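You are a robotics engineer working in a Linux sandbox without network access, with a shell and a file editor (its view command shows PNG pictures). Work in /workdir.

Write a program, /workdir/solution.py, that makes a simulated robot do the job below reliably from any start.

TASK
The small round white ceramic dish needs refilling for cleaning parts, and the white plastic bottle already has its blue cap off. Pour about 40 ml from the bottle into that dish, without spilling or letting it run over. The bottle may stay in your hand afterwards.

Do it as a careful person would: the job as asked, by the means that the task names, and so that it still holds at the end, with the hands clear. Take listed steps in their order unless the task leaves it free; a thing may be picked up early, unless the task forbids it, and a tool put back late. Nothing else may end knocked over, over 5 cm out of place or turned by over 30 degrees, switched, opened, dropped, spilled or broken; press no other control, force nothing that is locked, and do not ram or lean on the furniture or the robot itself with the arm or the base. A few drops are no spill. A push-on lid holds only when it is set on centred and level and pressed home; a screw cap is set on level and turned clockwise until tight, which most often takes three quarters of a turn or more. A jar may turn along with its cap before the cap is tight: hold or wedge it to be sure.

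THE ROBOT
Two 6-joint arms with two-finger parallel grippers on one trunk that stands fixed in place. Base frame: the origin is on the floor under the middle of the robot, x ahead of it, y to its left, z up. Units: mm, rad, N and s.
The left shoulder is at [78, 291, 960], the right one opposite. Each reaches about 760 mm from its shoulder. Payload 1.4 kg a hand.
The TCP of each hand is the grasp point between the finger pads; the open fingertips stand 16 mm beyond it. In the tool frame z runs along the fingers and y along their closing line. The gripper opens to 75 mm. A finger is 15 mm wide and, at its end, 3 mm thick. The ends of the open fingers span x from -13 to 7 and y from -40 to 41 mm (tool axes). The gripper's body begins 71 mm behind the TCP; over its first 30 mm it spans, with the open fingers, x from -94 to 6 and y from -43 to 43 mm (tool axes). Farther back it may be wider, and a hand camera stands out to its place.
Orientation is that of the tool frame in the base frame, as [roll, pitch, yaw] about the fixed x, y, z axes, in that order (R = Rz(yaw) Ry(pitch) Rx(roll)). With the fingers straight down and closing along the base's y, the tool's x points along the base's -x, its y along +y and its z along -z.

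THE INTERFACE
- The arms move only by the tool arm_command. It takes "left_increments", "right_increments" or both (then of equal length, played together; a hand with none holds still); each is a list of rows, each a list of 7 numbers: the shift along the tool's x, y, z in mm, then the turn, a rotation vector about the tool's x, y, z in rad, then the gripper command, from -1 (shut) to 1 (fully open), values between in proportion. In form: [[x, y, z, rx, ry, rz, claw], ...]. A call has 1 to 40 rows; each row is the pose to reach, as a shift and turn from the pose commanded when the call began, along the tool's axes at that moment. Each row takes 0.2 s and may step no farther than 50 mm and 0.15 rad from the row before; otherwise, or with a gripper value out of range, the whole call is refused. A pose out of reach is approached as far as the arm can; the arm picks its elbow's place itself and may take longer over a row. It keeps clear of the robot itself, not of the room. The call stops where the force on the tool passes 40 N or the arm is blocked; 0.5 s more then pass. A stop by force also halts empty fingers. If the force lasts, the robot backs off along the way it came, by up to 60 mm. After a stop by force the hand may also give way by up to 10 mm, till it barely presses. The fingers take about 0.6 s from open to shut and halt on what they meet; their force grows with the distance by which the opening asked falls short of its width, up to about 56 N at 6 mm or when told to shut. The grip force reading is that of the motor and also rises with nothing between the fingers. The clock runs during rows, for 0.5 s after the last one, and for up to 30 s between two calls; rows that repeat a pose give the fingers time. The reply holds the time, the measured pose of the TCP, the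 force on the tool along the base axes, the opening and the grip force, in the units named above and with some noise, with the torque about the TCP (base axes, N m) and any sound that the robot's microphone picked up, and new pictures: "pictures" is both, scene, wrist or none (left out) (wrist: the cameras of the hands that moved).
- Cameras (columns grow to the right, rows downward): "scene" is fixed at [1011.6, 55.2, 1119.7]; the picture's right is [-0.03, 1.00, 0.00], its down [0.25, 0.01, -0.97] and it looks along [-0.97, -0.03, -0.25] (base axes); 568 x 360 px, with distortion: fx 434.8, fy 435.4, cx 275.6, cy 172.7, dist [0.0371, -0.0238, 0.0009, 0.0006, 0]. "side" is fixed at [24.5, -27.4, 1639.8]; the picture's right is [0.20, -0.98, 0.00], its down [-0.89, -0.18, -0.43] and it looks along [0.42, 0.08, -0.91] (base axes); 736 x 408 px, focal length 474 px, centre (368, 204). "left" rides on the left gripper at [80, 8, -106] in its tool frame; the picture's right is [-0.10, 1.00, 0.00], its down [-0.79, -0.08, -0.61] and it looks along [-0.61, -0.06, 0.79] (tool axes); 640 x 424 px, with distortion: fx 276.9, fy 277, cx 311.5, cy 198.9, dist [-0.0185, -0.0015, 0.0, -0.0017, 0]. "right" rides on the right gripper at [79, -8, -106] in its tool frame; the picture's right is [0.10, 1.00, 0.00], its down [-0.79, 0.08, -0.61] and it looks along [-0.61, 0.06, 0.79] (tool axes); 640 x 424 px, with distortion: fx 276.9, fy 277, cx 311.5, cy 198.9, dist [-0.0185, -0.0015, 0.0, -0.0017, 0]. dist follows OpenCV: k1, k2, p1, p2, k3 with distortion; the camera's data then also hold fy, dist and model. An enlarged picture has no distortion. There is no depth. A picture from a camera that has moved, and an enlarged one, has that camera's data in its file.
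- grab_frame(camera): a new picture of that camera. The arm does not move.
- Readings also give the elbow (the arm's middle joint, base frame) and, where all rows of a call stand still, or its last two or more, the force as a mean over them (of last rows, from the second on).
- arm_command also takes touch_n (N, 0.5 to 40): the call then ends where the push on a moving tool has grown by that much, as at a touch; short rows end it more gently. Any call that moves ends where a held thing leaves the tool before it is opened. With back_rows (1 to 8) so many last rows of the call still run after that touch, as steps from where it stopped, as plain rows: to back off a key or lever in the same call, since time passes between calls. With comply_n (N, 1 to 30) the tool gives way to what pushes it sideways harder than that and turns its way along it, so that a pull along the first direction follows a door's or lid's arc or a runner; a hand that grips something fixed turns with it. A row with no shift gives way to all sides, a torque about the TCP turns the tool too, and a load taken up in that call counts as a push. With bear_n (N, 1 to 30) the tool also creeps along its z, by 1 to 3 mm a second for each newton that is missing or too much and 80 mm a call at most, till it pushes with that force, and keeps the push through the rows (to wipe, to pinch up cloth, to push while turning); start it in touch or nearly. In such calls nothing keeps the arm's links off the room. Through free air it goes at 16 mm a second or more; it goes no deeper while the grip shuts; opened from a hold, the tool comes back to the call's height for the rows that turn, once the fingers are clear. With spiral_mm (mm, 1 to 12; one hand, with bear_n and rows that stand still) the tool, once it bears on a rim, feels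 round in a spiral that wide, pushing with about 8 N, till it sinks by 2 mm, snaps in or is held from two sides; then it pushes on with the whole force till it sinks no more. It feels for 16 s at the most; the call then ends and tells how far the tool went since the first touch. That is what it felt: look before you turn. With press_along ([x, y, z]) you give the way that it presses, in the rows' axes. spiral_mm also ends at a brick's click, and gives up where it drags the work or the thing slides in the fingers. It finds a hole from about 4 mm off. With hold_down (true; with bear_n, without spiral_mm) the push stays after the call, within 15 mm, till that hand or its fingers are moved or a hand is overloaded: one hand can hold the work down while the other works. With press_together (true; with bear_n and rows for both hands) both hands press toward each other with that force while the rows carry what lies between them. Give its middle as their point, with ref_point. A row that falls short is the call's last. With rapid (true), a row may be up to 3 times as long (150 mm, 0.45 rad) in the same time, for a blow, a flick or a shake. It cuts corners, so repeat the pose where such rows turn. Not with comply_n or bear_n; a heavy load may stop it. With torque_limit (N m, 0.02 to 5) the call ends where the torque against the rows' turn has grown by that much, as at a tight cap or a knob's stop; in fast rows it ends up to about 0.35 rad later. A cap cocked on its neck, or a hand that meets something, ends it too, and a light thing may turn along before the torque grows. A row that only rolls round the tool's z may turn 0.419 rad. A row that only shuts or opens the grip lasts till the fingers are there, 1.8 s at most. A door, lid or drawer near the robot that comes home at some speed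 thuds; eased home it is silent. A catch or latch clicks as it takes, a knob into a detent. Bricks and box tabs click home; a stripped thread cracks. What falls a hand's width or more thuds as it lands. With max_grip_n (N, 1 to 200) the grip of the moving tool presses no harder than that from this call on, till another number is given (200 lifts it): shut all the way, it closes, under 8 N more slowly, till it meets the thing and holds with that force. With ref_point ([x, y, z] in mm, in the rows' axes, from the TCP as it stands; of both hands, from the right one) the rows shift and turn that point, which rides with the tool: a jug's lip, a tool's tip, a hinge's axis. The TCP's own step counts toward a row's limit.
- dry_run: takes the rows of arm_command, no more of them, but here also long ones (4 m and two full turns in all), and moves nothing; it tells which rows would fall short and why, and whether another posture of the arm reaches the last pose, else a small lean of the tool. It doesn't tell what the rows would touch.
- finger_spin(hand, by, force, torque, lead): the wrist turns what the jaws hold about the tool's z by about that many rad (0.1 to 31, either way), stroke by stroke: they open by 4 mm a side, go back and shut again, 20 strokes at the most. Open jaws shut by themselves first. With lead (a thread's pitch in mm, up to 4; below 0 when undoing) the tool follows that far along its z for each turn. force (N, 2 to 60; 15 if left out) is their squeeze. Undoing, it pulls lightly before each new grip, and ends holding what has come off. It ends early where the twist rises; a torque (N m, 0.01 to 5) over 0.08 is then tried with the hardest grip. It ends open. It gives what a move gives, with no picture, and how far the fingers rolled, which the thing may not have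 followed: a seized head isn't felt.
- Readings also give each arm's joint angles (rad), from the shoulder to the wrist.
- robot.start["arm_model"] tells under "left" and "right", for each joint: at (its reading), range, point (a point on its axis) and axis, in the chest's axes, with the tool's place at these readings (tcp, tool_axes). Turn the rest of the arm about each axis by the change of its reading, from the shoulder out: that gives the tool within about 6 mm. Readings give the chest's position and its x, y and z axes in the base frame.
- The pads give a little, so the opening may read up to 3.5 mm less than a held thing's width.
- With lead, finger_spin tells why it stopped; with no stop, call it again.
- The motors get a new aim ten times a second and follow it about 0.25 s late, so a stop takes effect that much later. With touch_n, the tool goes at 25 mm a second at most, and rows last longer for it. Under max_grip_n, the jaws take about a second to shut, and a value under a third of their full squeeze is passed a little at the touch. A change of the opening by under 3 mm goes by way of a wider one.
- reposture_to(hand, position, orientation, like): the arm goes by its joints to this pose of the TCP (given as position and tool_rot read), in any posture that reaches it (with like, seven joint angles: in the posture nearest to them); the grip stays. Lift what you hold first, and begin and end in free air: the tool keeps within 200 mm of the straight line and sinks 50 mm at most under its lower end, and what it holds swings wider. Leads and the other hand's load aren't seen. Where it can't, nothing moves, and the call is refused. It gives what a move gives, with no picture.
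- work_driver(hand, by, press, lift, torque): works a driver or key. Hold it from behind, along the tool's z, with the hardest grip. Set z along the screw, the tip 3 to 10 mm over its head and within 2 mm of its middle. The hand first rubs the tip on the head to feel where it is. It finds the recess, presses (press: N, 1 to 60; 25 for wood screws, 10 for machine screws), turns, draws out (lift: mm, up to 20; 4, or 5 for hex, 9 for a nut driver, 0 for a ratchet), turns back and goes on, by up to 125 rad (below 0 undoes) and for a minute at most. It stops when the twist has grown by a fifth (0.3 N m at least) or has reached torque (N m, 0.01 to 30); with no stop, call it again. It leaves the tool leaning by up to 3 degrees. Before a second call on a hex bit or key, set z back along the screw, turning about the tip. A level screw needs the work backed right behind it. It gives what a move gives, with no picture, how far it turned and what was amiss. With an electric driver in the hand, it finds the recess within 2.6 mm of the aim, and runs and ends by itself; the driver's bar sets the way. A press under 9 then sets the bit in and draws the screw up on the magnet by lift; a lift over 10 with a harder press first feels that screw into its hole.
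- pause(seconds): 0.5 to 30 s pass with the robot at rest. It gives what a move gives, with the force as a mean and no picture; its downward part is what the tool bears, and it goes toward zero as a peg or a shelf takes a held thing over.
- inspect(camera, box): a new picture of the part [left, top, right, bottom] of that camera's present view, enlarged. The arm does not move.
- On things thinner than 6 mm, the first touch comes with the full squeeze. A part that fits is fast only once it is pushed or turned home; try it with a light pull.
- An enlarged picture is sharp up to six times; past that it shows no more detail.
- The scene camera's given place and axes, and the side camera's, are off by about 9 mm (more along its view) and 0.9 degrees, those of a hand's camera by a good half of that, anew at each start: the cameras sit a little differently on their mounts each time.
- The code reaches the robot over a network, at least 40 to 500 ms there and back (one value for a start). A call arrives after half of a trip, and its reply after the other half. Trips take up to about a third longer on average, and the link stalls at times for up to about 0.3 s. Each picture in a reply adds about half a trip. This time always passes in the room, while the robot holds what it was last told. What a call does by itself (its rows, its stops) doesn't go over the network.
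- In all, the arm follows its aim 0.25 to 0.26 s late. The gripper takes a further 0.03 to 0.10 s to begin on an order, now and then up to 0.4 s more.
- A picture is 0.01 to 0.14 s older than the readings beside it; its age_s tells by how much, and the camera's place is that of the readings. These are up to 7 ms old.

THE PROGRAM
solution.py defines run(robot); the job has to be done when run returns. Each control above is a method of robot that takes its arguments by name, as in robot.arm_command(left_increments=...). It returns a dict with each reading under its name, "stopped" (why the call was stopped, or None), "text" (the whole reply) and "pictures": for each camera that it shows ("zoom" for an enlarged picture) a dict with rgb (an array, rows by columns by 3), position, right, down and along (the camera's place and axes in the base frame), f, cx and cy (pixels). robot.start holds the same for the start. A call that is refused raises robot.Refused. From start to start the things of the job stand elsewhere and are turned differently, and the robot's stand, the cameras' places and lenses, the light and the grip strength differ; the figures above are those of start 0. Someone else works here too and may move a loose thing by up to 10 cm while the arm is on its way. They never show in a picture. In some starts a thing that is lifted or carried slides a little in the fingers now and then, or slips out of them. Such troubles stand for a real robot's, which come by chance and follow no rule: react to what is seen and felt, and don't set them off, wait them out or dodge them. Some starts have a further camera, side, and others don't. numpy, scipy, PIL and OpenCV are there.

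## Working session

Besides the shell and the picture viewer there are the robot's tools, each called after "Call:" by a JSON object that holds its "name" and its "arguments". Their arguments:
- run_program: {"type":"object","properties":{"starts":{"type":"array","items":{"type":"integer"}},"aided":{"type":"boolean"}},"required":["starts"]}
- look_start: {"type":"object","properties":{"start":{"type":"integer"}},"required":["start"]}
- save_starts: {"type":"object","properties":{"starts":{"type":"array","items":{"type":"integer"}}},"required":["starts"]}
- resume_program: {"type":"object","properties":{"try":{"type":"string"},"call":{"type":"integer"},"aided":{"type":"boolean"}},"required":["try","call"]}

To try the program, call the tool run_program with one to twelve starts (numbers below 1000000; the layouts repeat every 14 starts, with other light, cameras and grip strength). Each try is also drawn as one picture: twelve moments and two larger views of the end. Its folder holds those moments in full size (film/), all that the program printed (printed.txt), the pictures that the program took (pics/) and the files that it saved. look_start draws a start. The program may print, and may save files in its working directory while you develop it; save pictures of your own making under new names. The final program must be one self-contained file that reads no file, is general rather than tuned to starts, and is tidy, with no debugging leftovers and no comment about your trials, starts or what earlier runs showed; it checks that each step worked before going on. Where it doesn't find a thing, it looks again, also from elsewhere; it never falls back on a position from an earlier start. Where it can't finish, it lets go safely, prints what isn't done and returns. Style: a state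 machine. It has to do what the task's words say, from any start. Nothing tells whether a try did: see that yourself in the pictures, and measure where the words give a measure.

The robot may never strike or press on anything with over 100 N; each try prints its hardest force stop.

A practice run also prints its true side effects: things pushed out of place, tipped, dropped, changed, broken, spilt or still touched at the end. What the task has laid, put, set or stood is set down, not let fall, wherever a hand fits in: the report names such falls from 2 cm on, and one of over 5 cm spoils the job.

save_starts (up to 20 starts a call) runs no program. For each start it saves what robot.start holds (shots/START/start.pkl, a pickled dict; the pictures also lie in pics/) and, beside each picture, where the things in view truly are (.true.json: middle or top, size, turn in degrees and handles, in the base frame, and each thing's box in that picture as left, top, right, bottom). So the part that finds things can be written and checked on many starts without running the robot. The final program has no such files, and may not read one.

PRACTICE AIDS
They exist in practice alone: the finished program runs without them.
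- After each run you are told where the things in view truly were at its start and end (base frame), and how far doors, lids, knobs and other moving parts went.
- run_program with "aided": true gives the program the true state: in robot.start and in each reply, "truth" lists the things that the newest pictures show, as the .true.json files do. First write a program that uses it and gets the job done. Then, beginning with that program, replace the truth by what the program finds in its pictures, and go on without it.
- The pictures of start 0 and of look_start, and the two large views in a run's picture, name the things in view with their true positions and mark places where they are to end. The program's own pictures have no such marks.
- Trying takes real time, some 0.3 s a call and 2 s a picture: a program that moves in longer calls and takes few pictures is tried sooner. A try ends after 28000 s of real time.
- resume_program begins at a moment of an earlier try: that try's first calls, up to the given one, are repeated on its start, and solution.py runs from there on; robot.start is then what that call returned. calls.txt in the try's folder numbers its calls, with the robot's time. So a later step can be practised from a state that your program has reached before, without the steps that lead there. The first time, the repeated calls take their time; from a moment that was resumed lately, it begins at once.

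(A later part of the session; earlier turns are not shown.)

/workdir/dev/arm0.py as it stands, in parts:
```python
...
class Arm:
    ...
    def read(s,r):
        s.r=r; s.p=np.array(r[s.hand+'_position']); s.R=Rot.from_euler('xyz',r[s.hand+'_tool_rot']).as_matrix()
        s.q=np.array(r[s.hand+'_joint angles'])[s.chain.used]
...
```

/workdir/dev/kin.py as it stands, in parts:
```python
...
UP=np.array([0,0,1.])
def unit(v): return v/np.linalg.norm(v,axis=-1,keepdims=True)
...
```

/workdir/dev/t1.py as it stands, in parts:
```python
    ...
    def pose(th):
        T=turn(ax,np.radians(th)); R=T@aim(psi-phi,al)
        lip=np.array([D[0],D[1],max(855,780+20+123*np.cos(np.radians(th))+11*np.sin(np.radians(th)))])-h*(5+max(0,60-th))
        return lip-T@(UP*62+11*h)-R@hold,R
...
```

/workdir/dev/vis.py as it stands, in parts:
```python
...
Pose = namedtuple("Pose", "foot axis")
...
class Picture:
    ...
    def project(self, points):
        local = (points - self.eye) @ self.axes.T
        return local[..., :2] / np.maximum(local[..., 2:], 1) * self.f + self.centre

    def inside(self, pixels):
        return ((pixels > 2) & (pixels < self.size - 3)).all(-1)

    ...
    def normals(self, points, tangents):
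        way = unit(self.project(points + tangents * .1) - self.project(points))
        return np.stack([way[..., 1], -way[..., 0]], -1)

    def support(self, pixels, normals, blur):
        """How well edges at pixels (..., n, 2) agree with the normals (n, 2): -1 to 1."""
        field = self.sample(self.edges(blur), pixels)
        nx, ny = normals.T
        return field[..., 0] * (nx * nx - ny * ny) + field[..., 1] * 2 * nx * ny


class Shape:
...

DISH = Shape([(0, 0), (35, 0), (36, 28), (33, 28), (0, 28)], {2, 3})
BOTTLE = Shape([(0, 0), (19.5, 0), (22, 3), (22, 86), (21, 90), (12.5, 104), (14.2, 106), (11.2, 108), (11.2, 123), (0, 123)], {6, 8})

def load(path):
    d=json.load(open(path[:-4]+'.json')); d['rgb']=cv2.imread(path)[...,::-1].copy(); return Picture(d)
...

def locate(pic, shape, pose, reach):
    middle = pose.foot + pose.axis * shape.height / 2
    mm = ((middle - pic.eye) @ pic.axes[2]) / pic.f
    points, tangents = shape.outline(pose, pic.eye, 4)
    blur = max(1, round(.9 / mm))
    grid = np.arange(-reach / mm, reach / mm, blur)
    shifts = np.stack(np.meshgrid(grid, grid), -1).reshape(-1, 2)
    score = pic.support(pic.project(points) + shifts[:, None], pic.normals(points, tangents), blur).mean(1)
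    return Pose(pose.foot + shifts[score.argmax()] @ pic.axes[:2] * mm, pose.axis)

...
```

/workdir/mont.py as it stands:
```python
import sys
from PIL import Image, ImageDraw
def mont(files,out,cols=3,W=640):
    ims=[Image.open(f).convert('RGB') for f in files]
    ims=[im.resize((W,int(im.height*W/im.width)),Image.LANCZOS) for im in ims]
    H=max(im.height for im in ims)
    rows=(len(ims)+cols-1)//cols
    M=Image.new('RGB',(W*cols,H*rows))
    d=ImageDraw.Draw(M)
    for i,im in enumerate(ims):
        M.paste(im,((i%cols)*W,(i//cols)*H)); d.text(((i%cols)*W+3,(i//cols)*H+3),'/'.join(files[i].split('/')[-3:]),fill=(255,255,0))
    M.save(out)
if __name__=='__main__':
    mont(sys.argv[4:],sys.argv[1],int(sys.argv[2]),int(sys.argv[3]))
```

View /tmp/a.png

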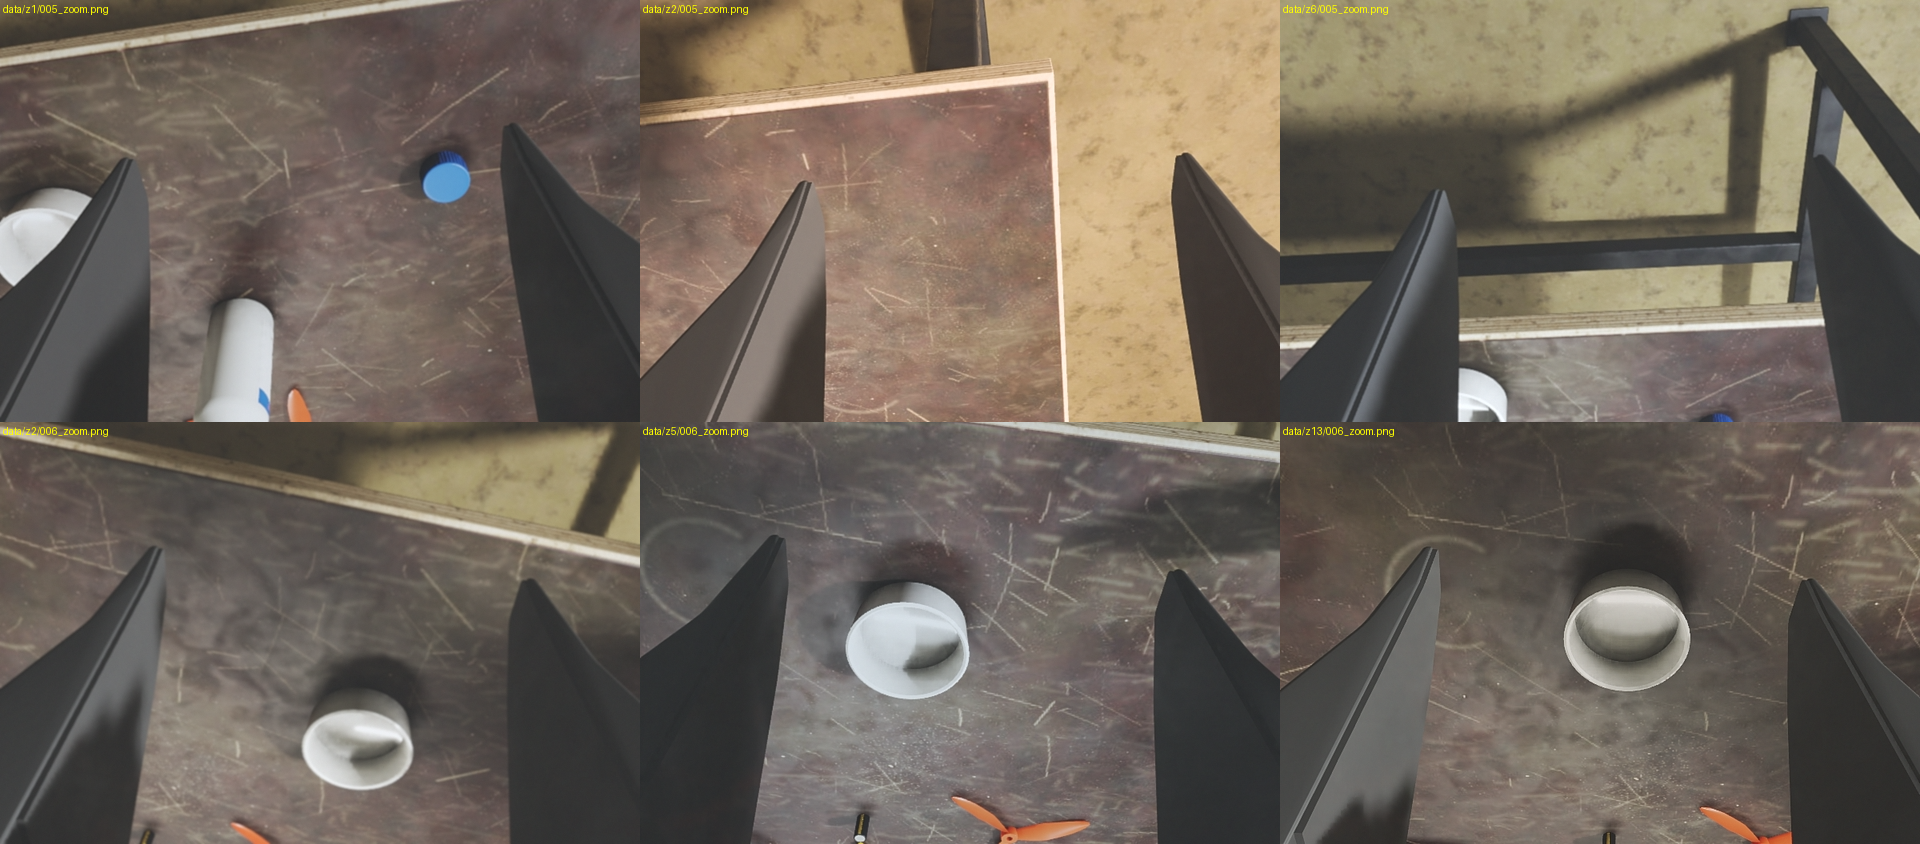

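```bash
cd /workdir; python3 - <<'E'
s=open('dev/vis.py').read()
a=s.index("DISH = Shape"); b=s.index("def load")
s=s[:a]+'''DISH = Shape([(0, 3.7), (33.85, 3.7), (36.1, 28), (33, 28), (0, 28)], {2, 3})
BOTTLE = Shape([(0, 0), (17.8, 0), (21.5, 2.2), (22.25, 4.7), (22.25, 84.5), (21.1, 90), (12, 105), (13.8, 106.4), (13.8, 108.4), (11, 110), (11, 122.6), (0, 122.6)], {7, 10})

class Fingers:
    height = 0
    EDGE = np.array([(-40, 0, -30), (-15, 0, 5), (-8, 0, 14), (6, 0, 16), (6, 3, 16), (5, 8, -15), (4, 17, -32)], float)
    def __init__(self, rotation, opening):
        self.rotation, self.opening = rotation, opening
    def outline(self, pose, eye, step):
        points, tangents, ids = [], [], []
        for side in (-1, 1):
            edge = (self.EDGE + [0, self.opening / 2, 0]) * [1, side, 1]
            for i,(a, b) in enumerate(zip(edge, edge[1:])):
                count = max(1, round(np.linalg.norm(b - a) / step))
                points += [a + (b - a) * (k + .5) / count for k in range(count)]
                tangents += [unit(b - a)] * count
                ids += [side*(i+(k+.5)/count) for k in range(count)]
        self.ids=np.array(ids)
        return pose.foot + np.array(points) @ self.rotation.T, np.array(tangents) @ self.rotation.T

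'''+s[b:]
a=s.index("def locate"); b=s.index("def fit")
s=s[:a]+'''def locate(pic, shape, pose, reach, depth=0):
    sight = pose.foot + pose.axis * shape.height / 2 - pic.eye
    best = -1, pose
    for stretch in np.arange(-depth, depth + .01, .03):
        foot = pose.foot + sight * stretch
        mm = sight @ pic.axes[2] * (1 + stretch) / pic.f
        points, tangents = shape.outline(Pose(foot, pose.axis), pic.eye, 4)
        blur = max(1, round(.9 / mm))
        grid = np.arange(-reach / mm, reach / mm, blur)
        shifts = np.stack(np.meshgrid(grid, grid), -1).reshape(-1, 2)
        score = pic.support(pic.project(points) + shifts[:, None], pic.normals(points, tangents), blur).mean(1)
        if score.max() > best[0]:
            best = score.max(), Pose(foot + shifts[score.argmax()] @ pic.axes[:2] * mm, pose.axis)
    return best[1]

def search(pic, shape):
    tile = np.arange(-20, 20, 2.5)
    tile = np.stack(np.meshgrid(tile, tile, [0]), -1).reshape(-1, 3)
    found = []
    for x in range(220, 860, 40):
        for y in range(-480, 481, 40):
            foot = np.array([x, y, 780.])
            if not pic.inside(pic.project(foot + UP * shape.height / 2)): continue
            points, tangents = shape.outline(Pose(foot, UP), pic.eye, 5)
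            score = pic.support(pic.project(points + tile[:, None]), pic.normals(points, tangents), 1).mean(1)
            found.append((score.max(), foot + tile[score.argmax()]))
    best = []
    for score, foot in sorted(found, key=lambda f: -f[0]):
        if all(np.linalg.norm(foot - b[1]) > 45 for b in best): best.append((score, foot))
        if len(best) == 3: break
    return best

'''+s[b:]
open('dev/vis.py','w').write(s)
E
cat > dev/c3.py <<'E'
import sys; sys.path.insert(0,'dev')
from vis import *
import pickle,time
np.set_printoptions(suppress=True,precision=2,linewidth=200)
s=pickle.load(open('shots/2/start.pkl','rb')); pic=load('data/z2/005_zoom.png')
R=Rot.from_euler('xyz',s['left_tool_rot']).as_matrix(); p=np.array(s['left_position'])
eye=R.T@(pic.eye-p)
ray=lambda u: R.T@(pic.axes.T@np.r_[(np.array(u)-pic.centre)/pic.f,1])
a,b=ray((165,182)),ray((543,154))
x=np.linalg.lstsq(np.block([[np.eye(3),a[:,None],np.zeros((3,1))],[np.eye(3),np.zeros((3,1)),b[:,None]]]),[6,-39,16,6,39,16],rcond=None)[0]; print(eye,x[:3]); e=x[:3]
for u in [(184,415),(186,300),(185,245),(181,220),(170,183),(532,198),(540,280),(561,415)]:
    d=ray(u); print('in',e+d*((37.4*np.sign(u[0]-300))-e[1])/d[1])
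for u in [(160,181),(140,215),(108,265),(60,315),(0,378),(575,190),(603,220),(640,250)]:
    d=ray(u); print('out',e+d*(4-e[0])/d[0])
for i in range(20):
    s=pickle.load(open(f'shots/{i}/start.pkl','rb')); T=json.load(open(f'shots/{i}/pics/000_scene.true.json'))['things']; t=time.time(); o=f'{i:2d}'
    for c in ['scene','side','left','right']:
        pic=Picture(s['pictures'][c]); o+=' |'
        for sh,th in zip([BOTTLE,DISH],T):
            r=search(pic,sh); d=[np.linalg.norm(f[:2]-th['centre'][:2]) for _,f in r]; k=np.argmin(d)
            o+=' %d %.2f/%.2f'%(k,r[k][0],r[1 if k==0 else 0][0]) if d[k]<60 else ' -     /%.2f'%r[0][0]
    print(o,round(time.time()-t,1))
E
python3 dev/c3.py
```

```text
[  79.48    7.82 -106.82] [  83.16    1.85 -100.94]
in [-28.59 -37.4  -16.72]
in [-15.85 -37.4    3.36]
in [ -8.17 -37.4   12.59]
in [ -2.81 -37.4   14.6 ]
in [  7.09 -37.4   14.36]
in [-4.25 37.4  14.62]
in [-16.99  37.4    3.03]
in [-32.41  37.4  -19.23]
out [  4.   -41.4   20.13]
out [  4.   -43.22   8.23]
out [  4.   -46.01  -6.72]
out [  4.   -51.27 -19.05]
out [  4.   -56.8  -32.19]
out [ 4.   42.52  5.18]
out [ 4.   44.68 -4.47]
out [  4.    48.04 -13.2 ]
 0 | 2 0.34/0.67 0 0.85/0.41 | 0 0.72/0.49 0 0.80/0.49 | 0 0.62/0.34 -     /0.41 | 0 0.73/0.37 -     /0.44 8.4
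 1 | 0 0.49/0.23 0 0.81/0.38 | 0 0.84/0.43 0 0.90/0.48 | 0 0.51/0.44 -     /0.34 | -     /0.34 0 0.77/0.39 7.2
 2 | 0 0.74/0.34 0 0.91/0.39 | 0 0.87/0.43 0 0.89/0.46 | 0 0.64/0.35 0 0.70/0.47 | -     /0.33 0 0.70/0.40 7.2
 3 | 0 0.57/0.28 0 0.72/0.43 | 0 0.66/0.41 0 0.90/0.47 | 0 0.63/0.34 -     /0.38 | -     /0.27 -     /0.45 6.5
 4 | 0 0.76/0.29 0 0.77/0.29 | 0 0.73/0.41 0 0.92/0.47 | 0 0.50/0.41 -     /0.44 | -     /0.28 0 0.79/0.40 8.6
 5 | 0 0.64/0.25 0 0.84/0.42 | 0 0.80/0.29 0 0.84/0.41 | 0 0.54/0.35 0 0.73/0.50 | 0 0.61/0.36 0 0.70/0.46 7.9
 6 | 0 0.85/0.34 0 0.84/0.42 | 0 0.83/0.45 0 0.90/0.41 | -     /0.38 -     /0.41 | 0 0.34/0.29 0 0.79/0.37 8.7
 7 | 0 0.70/0.31 0 0.89/0.45 | 0 0.51/0.38 0 0.89/0.47 | 0 0.63/0.36 0 0.89/0.50 | 0 0.36/0.31 0 0.81/0.44 7.4
 8 | 0 0.80/0.41 0 0.75/0.33 | 0 0.84/0.50 0 0.86/0.47 | 0 0.43/0.40 -     /0.51 | 0 0.69/0.33 0 0.81/0.50 7.2
 9 | 0 0.74/0.30 0 0.80/0.36 | 0 0.88/0.40 0 0.85/0.39 | 0 0.61/0.30 -     /0.53 | 0 0.63/0.28 0 0.74/0.42 7.2
10 | 0 0.49/0.23 0 0.80/0.53 | 0 0.70/0.46 0 0.62/0.45 | 0 0.56/0.35 -     /0.43 | 1 0.33/0.34 0 0.74/0.53 8.7
11 | 0 0.52/0.32 0 0.71/0.44 | 0 0.82/0.49 0 0.90/0.55 | 0 0.70/0.35 0 0.43/0.37 | 0 0.52/0.37 0 0.46/0.38 8.0
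12 | 0 0.67/0.38 0 0.74/0.35 | 0 0.74/0.36 0 0.85/0.43 | 0 0.37/0.36 0 0.80/0.43 | 0 0.68/0.33 0 0.77/0.39 8.7
13 | 0 0.73/0.24 0 0.84/0.43 | 0 0.76/0.40 0 0.84/0.41 | 0 0.79/0.40 -     /0.50 | 2 0.32/0.46 0 0.72/0.50 6.5
14 | 0 0.75/0.36 0 0.89/0.43 | 0 0.72/0.39 0 0.84/0.47 | 0 0.68/0.33 -     /0.44 | 0 0.57/0.30 -     /0.43 9.1
15 | 0 0.65/0.27 0 0.86/0.46 | 0 0.62/0.44 0 0.86/0.43 | 0 0.56/0.41 -     /0.45 | -     /0.36 0 0.70/0.50 8.0
16 | 0 0.62/0.24 0 0.84/0.45 | 0 0.83/0.51 0 0.89/0.44 | 0 0.62/0.39 -     /0.45 | -     /0.35 1 0.47/0.57 7.9
17 | 0 0.80/0.36 0 0.81/0.47 | 0 0.65/0.49 0 0.88/0.50 | 0 0.72/0.36 0 0.85/0.53 | -     /0.29 -     /0.45 7.7
18 | 1 0.30/0.77 0 0.77/0.36 | 0 0.86/0.40 0 0.92/0.42 | 0 0.50/0.33 -     /0.40 | -     /0.31 0 0.79/0.41 7.7
19 | 0 0.65/0.35 0 0.85/0.43 | 0 0.73/0.47 0 0.91/0.48 | 0 0.46/0.38 0 0.76/0.42 | 0 0.59/0.29 0 0.85/0.46 8.3
```

```bash
cd /workdir; ls; ls dev data shots runs 2>/dev/null | head -100; cat dev/kin.py; cat dev/arm0.py
```

```text
data
dev
mont.py
pics
runs
shots
solution.py
start0
data:
z1
z13
z2
z5
z6
z7

dev:
arm0.py
c1.py
c2.py
c3.py
explore.py
explore2.py
kin.py
t1.py
t2.py
t3.py
t4.py
t5.py
vis.py

runs:
002_start0
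003_start4
004_start4
005_start4
006_start4
007_start4
008_start4
009_start1
009_start11
009_start13
009_start2
009_start3
009_start5
009_start6
009_start8
010_start1
010_start13
010_start2
010_start5
010_start6
010_start7

shots:
0
1
10
11
12
13
14
15
16
17
18
19
2
3
4
5
6
7
8
9
import numpy as np
from scipy.spatial.transform import Rotation as Rot
UP=np.array([0,0,1.])
def unit(v): return v/np.linalg.norm(v,axis=-1,keepdims=True)
def turn(axis,angle):
    a=np.asarray(angle,float)
    v=np.asarray(axis,float)*a[...,None]
    return Rot.from_rotvec(v.reshape(-1,3)).as_matrix().reshape(v.shape[:-1]+(3,3))
class Chain:
    def __init__(s,start,hand):
        m=start['arm_model'][hand]
        s.used=[i for i,(lo,hi) in enumerate(m['range']) if hi>lo]
        C=np.array(start['chest axes']).T; c=np.array(start['chest position'])
        s.at=np.array(m['at'])[s.used]; s.range=np.array(m['range'])[s.used]
        s.point=np.array(m['point'])[s.used]@C.T+c; s.axis=unit(np.array(m['axis'])[s.used]@C.T)
        s.tcp=C@m['tcp']+c; s.R=Rot.from_matrix(C@np.array(m['tool_axes']).T).as_matrix()
    def fk(s,q):
        n=len(q); R=np.tile(np.eye(3),(n,1,1)); t=np.zeros((n,3)); P=[];A=[]
        for j in range(6):
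            P.append(R@s.point[j]+t); A.append(R@s.axis[j])
            R=R@turn(s.axis[j],q[:,j]-s.at[j]); t=P[-1]-R@s.point[j]
        return R@s.tcp+t,R@s.R,np.stack(P,1),np.stack(A,1)
    def ik(s,p,R,q,steps=20):
        q=q.copy()
        for _ in range(steps):
            pp,RR,P,A=s.fk(q)
            e=np.hstack([(p-pp)/200,Rot.from_matrix(R@RR.transpose(0,2,1)).as_rotvec()])
            J=np.concatenate([np.cross(A,pp[:,None]-P)/200,A],2)
            d=np.linalg.solve(J@J.transpose(0,2,1)+1e-3*np.eye(6),J@e[...,None])[...,0]
            q=np.clip(q+d/np.maximum(1,np.abs(d).max(1,keepdims=True)/.4),s.range[:,0],s.range[:,1])
        return q,np.linalg.norm(e,axis=1)
    def margin(s,q): return np.minimum(q-s.range[:,0],s.range[:,1]-q).min(1)
def aim(az,pitch):
    az,pitch=np.broadcast_arrays(np.asarray(az,float),np.asarray(pitch,float))
    z=np.stack([np.cos(az)*np.cos(pitch),np.sin(az)*np.cos(pitch),-np.sin(pitch)],-1)
    y=np.stack([-np.sin(az),np.cos(az),0*az],-1)
    return np.stack([np.cross(y,z),y,z],-1)
np.set_printoptions(suppress=True,precision=2,linewidth=200)
def rv(R): return Rot.from_matrix(R).as_rotvec()
class Arm:
    def __init__(s,robot,hand):
        s.robot=robot; s.hand=hand; s.chain=Chain(robot.start,hand); s.grip=1.
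        s.read(robot.start); s.cp,s.cR=s.p.copy(),s.R.copy()
    def read(s,r):
        s.r=r; s.p=np.array(r[s.hand+'_position']); s.R=Rot.from_euler('xyz',r[s.hand+'_tool_rot']).as_matrix()
        s.q=np.array(r[s.hand+'_joint angles'])[s.chain.used]
    def play(s,poses,**kw):
        for i in range(0,len(poses),40):
            part=poses[i:i+40]
            rows=[[*map(float,s.cR.T@(p-s.cp)),*map(float,rv(s.cR.T@R)),float(s.grip)] for p,R in part]
            r=s.robot.arm_command(**{s.hand+'_increments':rows},**kw); s.read(r)
            s.cp,s.cR=part[-1]
            for k in r:
                if 'reach' in k: print('SHORT',k,r[k])
            if r['stopped']: print('STOPPED',r['stopped']); s.cp,s.cR=s.p,s.R; break
        return r
    def line(s,p,R,mm=30,rad=.1,hold=1,**kw):
        w=rv(R@s.cR.T); n=int(max(1,np.ceil(np.linalg.norm(p-s.cp)/mm),np.ceil(np.linalg.norm(w)/rad)))
        poses=[(s.cp+(p-s.cp)*t,Rot.from_rotvec(w*t).as_matrix()@s.cR) for t in np.arange(1,n+1)/n]
        r=s.play(poses+poses[-1:]*hold,**kw)
        print(s.hand,'t',r['time'],'goal',p,'err',s.p-p,np.degrees(rv(s.R@R.T)),'q',s.q,'F',r[s.hand+'_contact_force'],r[s.hand+'_opening'],r[s.hand+'_gripper_force'])
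        return r
def project(pic,P):
    X=(np.asarray(P,float)-pic['position'])@np.array([pic['right'],pic['down'],pic['along']]).T
    return X[...,:2]/X[...,2:]*pic['f']+[pic['cx'],pic['cy']]
def zoom(robot,cam,pic,P,size):
    u=project(pic,P); h=size/2*pic['f']/np.linalg.norm(P-pic['position']); H,W=pic['rgb'].shape[:2]; w=h*W/H
    return robot.inspect(camera=cam,box=[int(max(0,u[0]-w)),int(max(0,u[1]-h)),int(min(W,u[0]+w)),int(min(H,u[1]+h))])
def truth(r,name): 
    return [t for t in r['truth'] if t['name']==name][0]
```

```bash
cd /workdir; cat dev/vis.py; cat dev/t1.py; nproc; free -g
```

```text
import cv2, numpy as np, json
from collections import namedtuple
from scipy.ndimage import gaussian_filter1d
from kin import *

Pose = namedtuple("Pose", "foot axis")

def frame_of(axis):
    side = unit(np.cross(axis, np.eye(3)[np.argmin(np.abs(axis))]))
    return np.column_stack([side, np.cross(axis, side), axis])

class Picture:
    def __init__(self, data):
        self.eye = np.asarray(data["position"], float)
        self.axes = Rot.from_matrix([data["right"], data["down"], data["along"]]).as_matrix()
        self.f = data["f"]
        self.centre = np.array([data["cx"], data["cy"]])
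        rgb = np.asarray(data["rgb"])
        if data.get("dist") is not None:
            lens = np.array([[self.f, 0, data["cx"]], [0, self.f, data["cy"]], [0, 0, 1]])
            maps = cv2.initUndistortRectifyMap(lens, np.asarray(data["dist"], float), None, lens, rgb.shape[1::-1], cv2.CV_32FC1)
            rgb = cv2.remap(rgb, *maps, cv2.INTER_LINEAR, borderMode=cv2.BORDER_REPLICATE)
        self.rgb = rgb.astype(np.float32)
        self.size = np.array(rgb.shape[1::-1])
        self._edges = {}

    def project(self, points):
        local = (points - self.eye) @ self.axes.T
        return local[..., :2] / np.maximum(local[..., 2:], 1) * self.f + self.centre

    def inside(self, pixels):
        return ((pixels > 2) & (pixels < self.size - 3)).all(-1)

    def sample(self, image, pixels):
        flat = pixels.reshape(len(pixels), -1, 2).astype(np.float32)
        return cv2.remap(image, flat, None, cv2.INTER_LINEAR).reshape(pixels.shape[:-1] + (-1,))

    def edges(self, blur):
        if blur not in self._edges:
            soft = cv2.GaussianBlur(self.rgb, (0, 0), blur)
            gx, gy = (cv2.Sobel(soft, -1, *d) * blur / 8 for d in ((1, 0), (0, 1)))
            xx, yy, xy = (gx * gx).mean(2), (gy * gy).mean(2), (gx * gy).mean(2)
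            self._edges[blur] = np.dstack([xx - yy, 2 * xy]) / (xx + yy + 2.5 ** 2)[..., None]
        return self._edges[blur]

    def normals(self, points, tangents):
        way = unit(self.project(points + tangents * .1) - self.project(points))
        return np.stack([way[..., 1], -way[..., 0]], -1)

    def support(self, pixels, normals, blur):
        """How well edges at pixels (..., n, 2) agree with the normals (n, 2): -1 to 1."""
        field = self.sample(self.edges(blur), pixels)
        nx, ny = normals.T
        return field[..., 0] * (nx * nx - ny * ny) + field[..., 1] * 2 * nx * ny


class Shape:
    def __init__(self, profile, creases):
        self.profile = np.array(profile, float)
        self.creases = creases
        self.height = self.profile[:, 1].max()

    def outline(self, pose, eye, step):
        frame = frame_of(pose.axis)
        ex, ey, ez = (eye - pose.foot) @ frame
        away, bearing = np.hypot(ex, ey), np.arctan2(ey, ex)
        r, h = self.profile.T
        dr, dh = np.diff(r), np.diff(h)
        limit = np.arccos(np.clip((r[:-1] + dr * (ez - h[:-1]) / np.maximum(dh, 1e-6)) / away, -1, 1))
        rows = []
        for i in range(1, len(dr)):
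            low, high = sorted(limit[i - 1:i + 1])
            if i in self.creases:
                low = 0
            count = round((high - low) * r[i] / step)
            for a in low + (np.arange(count) + .5) / max(count, 1) * (high - low):
                rows += [(r[i], s * a, h[i], 0, 1, 0, i) for s in (-1, 1)]
            count = round(np.hypot(dr[i], dh[i]) / step) if 0 < limit[i] < np.pi else 0
            for t in (np.arange(count) + .5) / max(count, 1):
                rows += [(r[i] + t * dr[i], s * limit[i], h[i] + t * dh[i], dr[i], 0, dh[i], i+t) for s in (-1, 1)]
        radius, angle, z, out, around, up, self.ids = np.array(rows).T
        c, s = np.cos(angle + bearing), np.sin(angle + bearing)
        points = np.column_stack([radius * c, radius * s, z])
        tangents = unit(np.column_stack([out * c - around * s, out * s + around * c, up]))
        ray = points[:, None] + unit(np.array([ex, ey, ez]) - points)[:, None] * np.arange(2, 70, 2)[:, None]
        seen = (np.hypot(ray[..., 0], ray[..., 1]) > np.interp(ray[..., 2], h, r, 0, 0) - .3).all(1)
        self.ids=self.ids[seen]
        return pose.foot + points[seen] @ frame.T, tangents[seen] @ frame.T

DISH = Shape([(0, 3.7), (33.85, 3.7), (36.1, 28), (33, 28), (0, 28)], {2, 3})
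BOTTLE = Shape([(0, 0), (17.8, 0), (21.5, 2.2), (22.25, 4.7), (22.25, 84.5), (21.1, 90), (12, 105), (13.8, 106.4), (13.8, 108.4), (11, 110), (11, 122.6), (0, 122.6)], {7, 10})

class Fingers:
    height = 0
    EDGE = np.array([(-40, 0, -30), (-15, 0, 5), (-8, 0, 14), (6, 0, 16), (6, 3, 16), (5, 8, -15), (4, 17, -32)], float)
    def __init__(self, rotation, opening):
        self.rotation, self.opening = rotation, opening
    def outline(self, pose, eye, step):
        points, tangents, ids = [], [], []
        for side in (-1, 1):
            edge = (self.EDGE + [0, self.opening / 2, 0]) * [1, side, 1]
            for i,(a, b) in enumerate(zip(edge, edge[1:])):
                count = max(1, round(np.linalg.norm(b - a) / step))
                points += [a + (b - a) * (k + .5) / count for k in range(count)]
                tangents += [unit(b - a)] * count
                ids += [side*(i+(k+.5)/count) for k in range(count)]
        self.ids=np.array(ids)
        return pose.foot + np.array(points) @ self.rotation.T, np.array(tangents) @ self.rotation.T

def load(path):
    d=json.load(open(path[:-4]+'.json')); d['rgb']=cv2.imread(path)[...,::-1].copy(); return Picture(d)
def draw(pic,items,scale=1):
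    im=cv2.resize(pic.rgb.astype(np.uint8)[...,::-1],None,fx=scale,fy=scale,interpolation=cv2.INTER_CUBIC)
    for shape,pose in items:
        P,_=shape.outline(pose,pic.eye,2)
        for u in pic.project(P): cv2.circle(im,tuple(int(x) for x in np.round(((u+.5)*scale-.5)*16)),16,(0,0,255),-1,cv2.LINE_AA,4)
    return im

def locate(pic, shape, pose, reach, depth=0):
    sight = pose.foot + pose.axis * shape.height / 2 - pic.eye
    best = -1, pose
    for stretch in np.arange(-depth, depth + .01, .03):
        foot = pose.foot + sight * stretch
        mm = sight @ pic.axes[2] * (1 + stretch) / pic.f
        points, tangents = shape.outline(Pose(foot, pose.axis), pic.eye, 4)
        blur = max(1, round(.9 / mm))
        grid = np.arange(-reach / mm, reach / mm, blur)
        shifts = np.stack(np.meshgrid(grid, grid), -1).reshape(-1, 2)
        score = pic.support(pic.project(points) + shifts[:, None], pic.normals(points, tangents), blur).mean(1)
        if score.max() > best[0]:
            best = score.max(), Pose(foot + shifts[score.argmax()] @ pic.axes[:2] * mm, pose.axis)
    return best[1]

def search(pic, shape):
    tile = np.arange(-20, 20, 2.5)
    tile = np.stack(np.meshgrid(tile, tile, [0]), -1).reshape(-1, 3)
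    found = []
    for x in range(220, 860, 40):
        for y in range(-480, 481, 40):
            foot = np.array([x, y, 780.])
            if not pic.inside(pic.project(foot + UP * shape.height / 2)): continue
            points, tangents = shape.outline(Pose(foot, UP), pic.eye, 5)
            score = pic.support(pic.project(points + tile[:, None]), pic.normals(points, tangents), 1).mean(1)
            found.append((score.max(), foot + tile[score.argmax()]))
    best = []
    for score, foot in sorted(found, key=lambda f: -f[0]):
        if all(np.linalg.norm(foot - b[1]) > 45 for b in best): best.append((score, foot))
        if len(best) == 3: break
    return best

def fit(pic, shape, pose, lean=.06, depth=.03):
    rng = np.random.default_rng(0)
    for reach in (4, 3, 2, 1.2, .8, .8):
        middle = pose.foot + pose.axis * shape.height / 2
        away = np.linalg.norm(middle - pic.eye); mm = away / pic.f
        points, tangents = shape.outline(pose, pic.eye, 1.5)
        pixels, normals = pic.project(points), pic.normals(points, tangents)
        sight = frame_of(unit(middle - pic.eye)).T; hinges = frame_of(pose.axis).T[:2]
        moves = [np.broadcast_to(m, points.shape) for m in sight] + [np.cross(k, points - middle) for k in hinges]
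        J = np.column_stack([((pic.project(points + m * .01) - pixels) * normals).sum(1) * 100 for m in moves])
        spread = np.array([1.5, 1.5, depth * away, lean, lean])
        half = int(max(3, reach / mm)) * 2
        offs = np.arange(-half, half + .1, .5)
        lines = pixels + offs[:, None, None] * normals
        if reach > 1.5:
            s = pic.support(lines, normals, max(1, round(reach / 5 / mm))).clip(0) * pic.inside(lines)
            mean, cov = np.zeros(5), np.diag(spread ** 2) * (reach / 4) ** 2
            for _ in range(6):
                trials = rng.multivariate_normal(mean, cov, 1000)
                index = np.clip(np.round((trials @ J.T + half) * 2).astype(int), 0, len(offs) - 1)
                score = s[index, np.arange(len(J))].mean(1) - .003 * ((trials / spread) ** 2).sum(1)
                best = trials[np.argsort(-score)[:50]]
                mean, cov = best.mean(0), np.cov(best.T) * 1.5
            d = mean
        else:
            off, w = nearest_edges(pic, lines, normals, offs, reach / mm)
            d = np.zeros(5)
            for _ in range(8):
                ww = w / (1 + ((off - J @ d) / max(.6, .2 / mm)) ** 2)
                d = np.linalg.solve(J.T @ (J * ww[:, None]) + np.diag(1 / spread ** 2), J.T @ (ww * off))
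        axis = Rot.from_rotvec(d[3:] @ hinges).apply(pose.axis)
        pose = Pose(middle + d[:3] @ sight - axis * shape.height / 2, axis)
    good = (w > .3) & (np.abs(off - J @ d) < max(1, .4 / mm))
    fit.last = (off - J @ d) * mm, w, shape.ids, J, points, normals, pixels
    return pose, good.mean()

def nearest_edges(pic, lines, normals, offs, sigma):
    along = normals[:, ::-1] * [1, -1]
    colour = sum(pic.sample(pic.rgb, lines + along * k) for k in (-2, -1, 0, 1, 2)) / 5
    slope = np.sqrt((gaussian_filter1d(colour, 2, axis=0, order=1) ** 2).mean(2)) * 2
    peak = (slope[1:-1] >= slope[:-2]) & (slope[1:-1] > slope[2:]) & pic.inside(lines)[1:-1]
    weight = peak * (slope / (slope + 3))[1:-1] * pic.support(lines, normals, 1)[1:-1].clip(0) ** .5
    i = (weight * np.exp(-.5 * (offs[1:-1, None] / max(sigma, 1.5)) ** 2)).argmax(0); k = np.arange(len(i))
    a, b, c = slope[i, k], slope[i + 1, k], slope[i + 2, k]
    return offs[i + 1] + .25 * (c - a) / np.maximum(2 * b - a - c, 1e-6) * peak[i, k], weight[i, k]
def run(robot):
    B=np.array(truth(robot.start,'alcohol bottle')['centre']); D=np.array(truth(robot.start,'cleaning dish')['centre'])
    L=Arm(robot,'left'); O=Arm(robot,'right')
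    al=np.radians(35)
    az=np.radians(112); el=np.radians(38)
    R=aim(az-np.radians(25),el+np.radians(18)); C=D-340*aim(az,el)[:,2]
    O.line(np.array([400,-250,1000.]),aim(.5,1.3))
    r=O.line(C-R@[79,-8,-106],R,pictures='wrist'); opic=r['pictures']['right']
    zoom(robot,'right',opic,D+15*UP,140)
    az=np.arctan2(*(B-L.chain.point[0])[1::-1]); R=aim(az,al)
    G=np.array([B[0],B[1],846.])+aim(az,0)[:,2]*5
    r=L.line(G-R[:,2]*110+UP*60,R,pictures='wrist')
    r=L.line(G-R[:,2]*70,R,pictures='both')
    L.line(L.cp+(G-R[:,2]*70-L.p),R)
    r=L.line(L.cp+R[:,2]*70,R,mm=15,pictures='both')
    L.grip=-1
    r=L.line(L.cp,R,hold=6,max_grip_n=30,pictures='both'); print(r['truth'][0])
    hold=L.R.T@(np.array(truth(r,'alcohol bottle')['centre'])-L.p); print('hold',hold)
    r=L.line(L.cp+UP*50,R,mm=12,pictures='both'); print(r['truth'][0])
    psi=np.arctan2(*(D-L.chain.point[0])[1::-1])-np.radians(80); phi=np.radians(-50)
    h=aim(psi,0)[:,2]; ax=np.cross(UP,h)
    def pose(th):
        T=turn(ax,np.radians(th)); R=T@aim(psi-phi,al)
        lip=np.array([D[0],D[1],max(855,780+20+123*np.cos(np.radians(th))+11*np.sin(np.radians(th)))])-h*(5+max(0,60-th))
        return lip-T@(UP*62+11*h)-R@hold,R
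    p,R=pose(0); L.line(np.array([p[0],p[1],L.cp[2]]),R,mm=15)
    for th in [20,40,50]: L.line(*pose(th),rad=.05,hold=0)
    spic=robot.start['pictures']['scene']
    for th in [55,65,70,74,78,82,86,90]:
        r=L.line(*pose(th),rad=.02,hold=8)
        r=zoom(robot,'right',opic,D+25*UP,140)
        r=zoom(robot,'scene',spic,D+25*UP,140)
        print(th,truth(r,'alcohol bottle'),[l for l in r['text'].split('\n')][1:])
    robot.grab_frame(camera='left');robot.grab_frame(camera='right')
    for th in [70,50,20,0]: L.line(*pose(th),rad=.08,hold=0)
    r=zoom(robot,'right',opic,D,90)
    r=zoom(robot,'scene',spic,D,90)
2
               total        used        free      shared  buff/cache   available
Mem:               3           0           3           0           0           3
Swap:              0           0           0
```

View /workdir/start0/pics/000_scene.png

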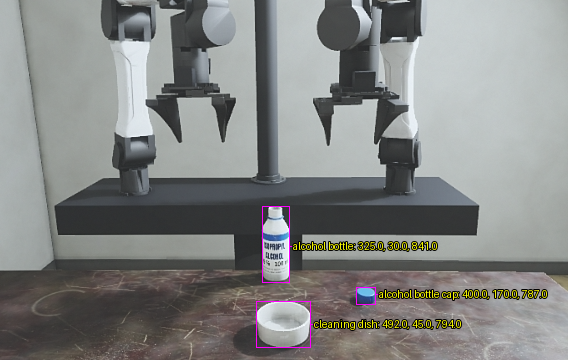

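```bash
cd /workdir; ls runs/*/ | head -80; ls shots/0 shots/0/* ; ls data/z1; ls pics | head; cat dev/c3.py; cat dev/t5.py; cat dev/t4.py
```

```text
runs/002_start0/:
calls.txt
film.png
printed.txt
solution.py

runs/003_start4/:
calls.txt
film.png
printed.txt
solution.py

runs/004_start4/:
calls.txt
film.png
printed.txt
solution.py

runs/005_start4/:
calls.txt
film.png
printed.txt
solution.py

runs/006_start4/:
calls.txt
film.png
printed.txt
solution.py

runs/007_start4/:
calls.txt
film.png
printed.txt
solution.py

runs/008_start4/:
calls.txt
film.png
printed.txt
solution.py

runs/009_start1/:
calls.txt
film.png
printed.txt
solution.py

runs/009_start11/:
calls.txt
film.png
printed.txt
solution.py

runs/009_start13/:
calls.txt
film.png
printed.txt
solution.py

runs/009_start2/:
calls.txt
film.png
printed.txt
solution.py

runs/009_start3/:
calls.txt
film.png
printed.txt
solution.py

runs/009_start5/:
calls.txt
film.png
printed.txt
solution.py

runs/009_start6/:
calls.txt
shots/0/start.pkl

shots/0:
pics
start.pkl

shots/0/pics:
000_left.json
000_left.png
000_left.true.json
000_right.json
000_right.png
000_right.true.json
000_scene.json
000_scene.png
000_scene.true.json
000_side.json
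000_side.png
000_side.true.json
001_zoom.json
001_zoom.png
002_zoom.json
002_zoom.png
003_zoom.json
003_zoom.png
004_zoom.json
004_zoom.png
005_zoom.json
005_zoom.png
006_zoom.json
006_zoom.png
import sys; sys.path.insert(0,'dev')
from vis import *
import pickle,time
np.set_printoptions(suppress=True,precision=2,linewidth=200)
s=pickle.load(open('shots/2/start.pkl','rb')); pic=load('data/z2/005_zoom.png')
R=Rot.from_euler('xyz',s['left_tool_rot']).as_matrix(); p=np.array(s['left_position'])
eye=R.T@(pic.eye-p)
ray=lambda u: R.T@(pic.axes.T@np.r_[(np.array(u)-pic.centre)/pic.f,1])
a,b=ray((165,182)),ray((543,154))
x=np.linalg.lstsq(np.block([[np.eye(3),a[:,None],np.zeros((3,1))],[np.eye(3),np.zeros((3,1)),b[:,None]]]),[6,-39,16,6,39,16],rcond=None)[0]; print(eye,x[:3]); e=x[:3]
for u in [(184,415),(186,300),(185,245),(181,220),(170,183),(532,198),(540,280),(561,415)]:
    d=ray(u); print('in',e+d*((37.4*np.sign(u[0]-300))-e[1])/d[1])
for u in [(160,181),(140,215),(108,265),(60,315),(0,378),(575,190),(603,220),(640,250)]:
    d=ray(u); print('out',e+d*(4-e[0])/d[0])
for i in range(20):
    s=pickle.load(open(f'shots/{i}/start.pkl','rb')); T=json.load(open(f'shots/{i}/pics/000_scene.true.json'))['things']; t=time.time(); o=f'{i:2d}'
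    for c in ['scene','side','left','right']:
        pic=Picture(s['pictures'][c]); o+=' |'
        for sh,th in zip([BOTTLE,DISH],T):
            r=search(pic,sh); d=[np.linalg.norm(f[:2]-th['centre'][:2]) for _,f in r]; k=np.argmin(d)
            o+=' %d %.2f/%.2f'%(k,r[k][0],r[1 if k==0 else 0][0]) if d[k]<60 else ' -     /%.2f'%r[0][0]
    print(o,round(time.time()-t,1))
def run(robot):
    B=np.array(truth(robot.start,'alcohol bottle')['centre']); D=np.array(truth(robot.start,'cleaning dish')['centre'])
    for cam in ['scene','side']:
        pic=robot.start['pictures'][cam]
        zoom(robot,cam,pic,B,175); zoom(robot,cam,pic,D,120)
    for cam in ['left','right']:
        robot.inspect(camera=cam,box=[180,110,440,280])
def run(robot):
    L=Arm(robot,'left'); L.grip=-1
    D=np.array([461,-67,794.])
    opic=robot.grab_frame(camera='right')['pictures']['right']
    spic=robot.grab_frame(camera='scene')['pictures']['scene']
    psi=np.arctan2(*(D-np.array([60,300,0]))[1::-1])-np.radians(80)
    h=aim(psi,0)[:,2]; ax=np.cross(UP,h)
    lip=L.p+L.R@[-62*np.cos(.61),0,-62*np.sin(.61)]-11*UP; p0,R0=L.p,L.R
    def pose(d,dz,dh=0):
        T=turn(ax,np.radians(d)); return lip+T@(p0-lip)+UP*dz+h*dh,T@R0
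    L.line(*pose(-8,25,0),rad=.05,hold=0)
    L.line(*pose(-8,25,-90),rad=.05,hold=0)
    L.line(*pose(38,40,-90),rad=.05,hold=0)
    robot.pause(seconds=15)
    L.line(*pose(-10,60,-90),rad=.08,hold=0)
```

```bash
cd /workdir; python3 mont.py /tmp/m.png 3 560 data/z2/00{1..6}_zoom.png; cat data/z2/005_zoom.json; cat runs/003_start4/calls.txt | head -60
```

```text
{"position": [180.3, 469.6, 1123.2], "right": [0.0942, 0.9955, 0.0108], "down": [0.7869, -0.0811, 0.6118], "along": [0.6099, -0.0492, -0.791], "f": 677.4, "cx": 322.7, "cy": 220.7, "age_s": 0.118}1 2.2 s arm_command
2 2.4 s inspect
3 5.5 s arm_command
4 7.0 s arm_command
5 8.2 s arm_command
6 10.0 s arm_command
7 13.6 s arm_command
8 15.6 s arm_command
9 18.2 s arm_command
10 20.2 s arm_command
11 22.2 s arm_command
12 23.6 s arm_command
13 26.9 s arm_command
14 27.0 s inspect
15 27.2 s inspect
16 30.5 s arm_command
17 30.6 s inspect
18 30.8 s inspect
19 34.1 s arm_command
20 34.2 s inspect
21 34.4 s inspect
22 37.7 s arm_command
23 37.9 s inspect
24 38.0 s inspect
25 41.1 s arm_command
26 41.3 s inspect
27 41.5 s inspect
28 43.0 s arm_command
29 43.1 s inspect
30 43.3 s inspect
31 44.6 s arm_command
32 44.7 s inspect
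33 44.9 s inspect
34 46.2 s arm_command
35 46.3 s inspect
36 46.5 s inspect
37 47.8 s arm_command
38 48.0 s inspect
39 48.2 s inspect
40 48.4 s grab_frame
41 48.6 s grab_frame
42 50.3 s arm_command
43 51.9 s arm_command
44 53.9 s arm_command
45 55.7 s arm_command
46 55.8 s inspect
47 56.0 s inspect
```

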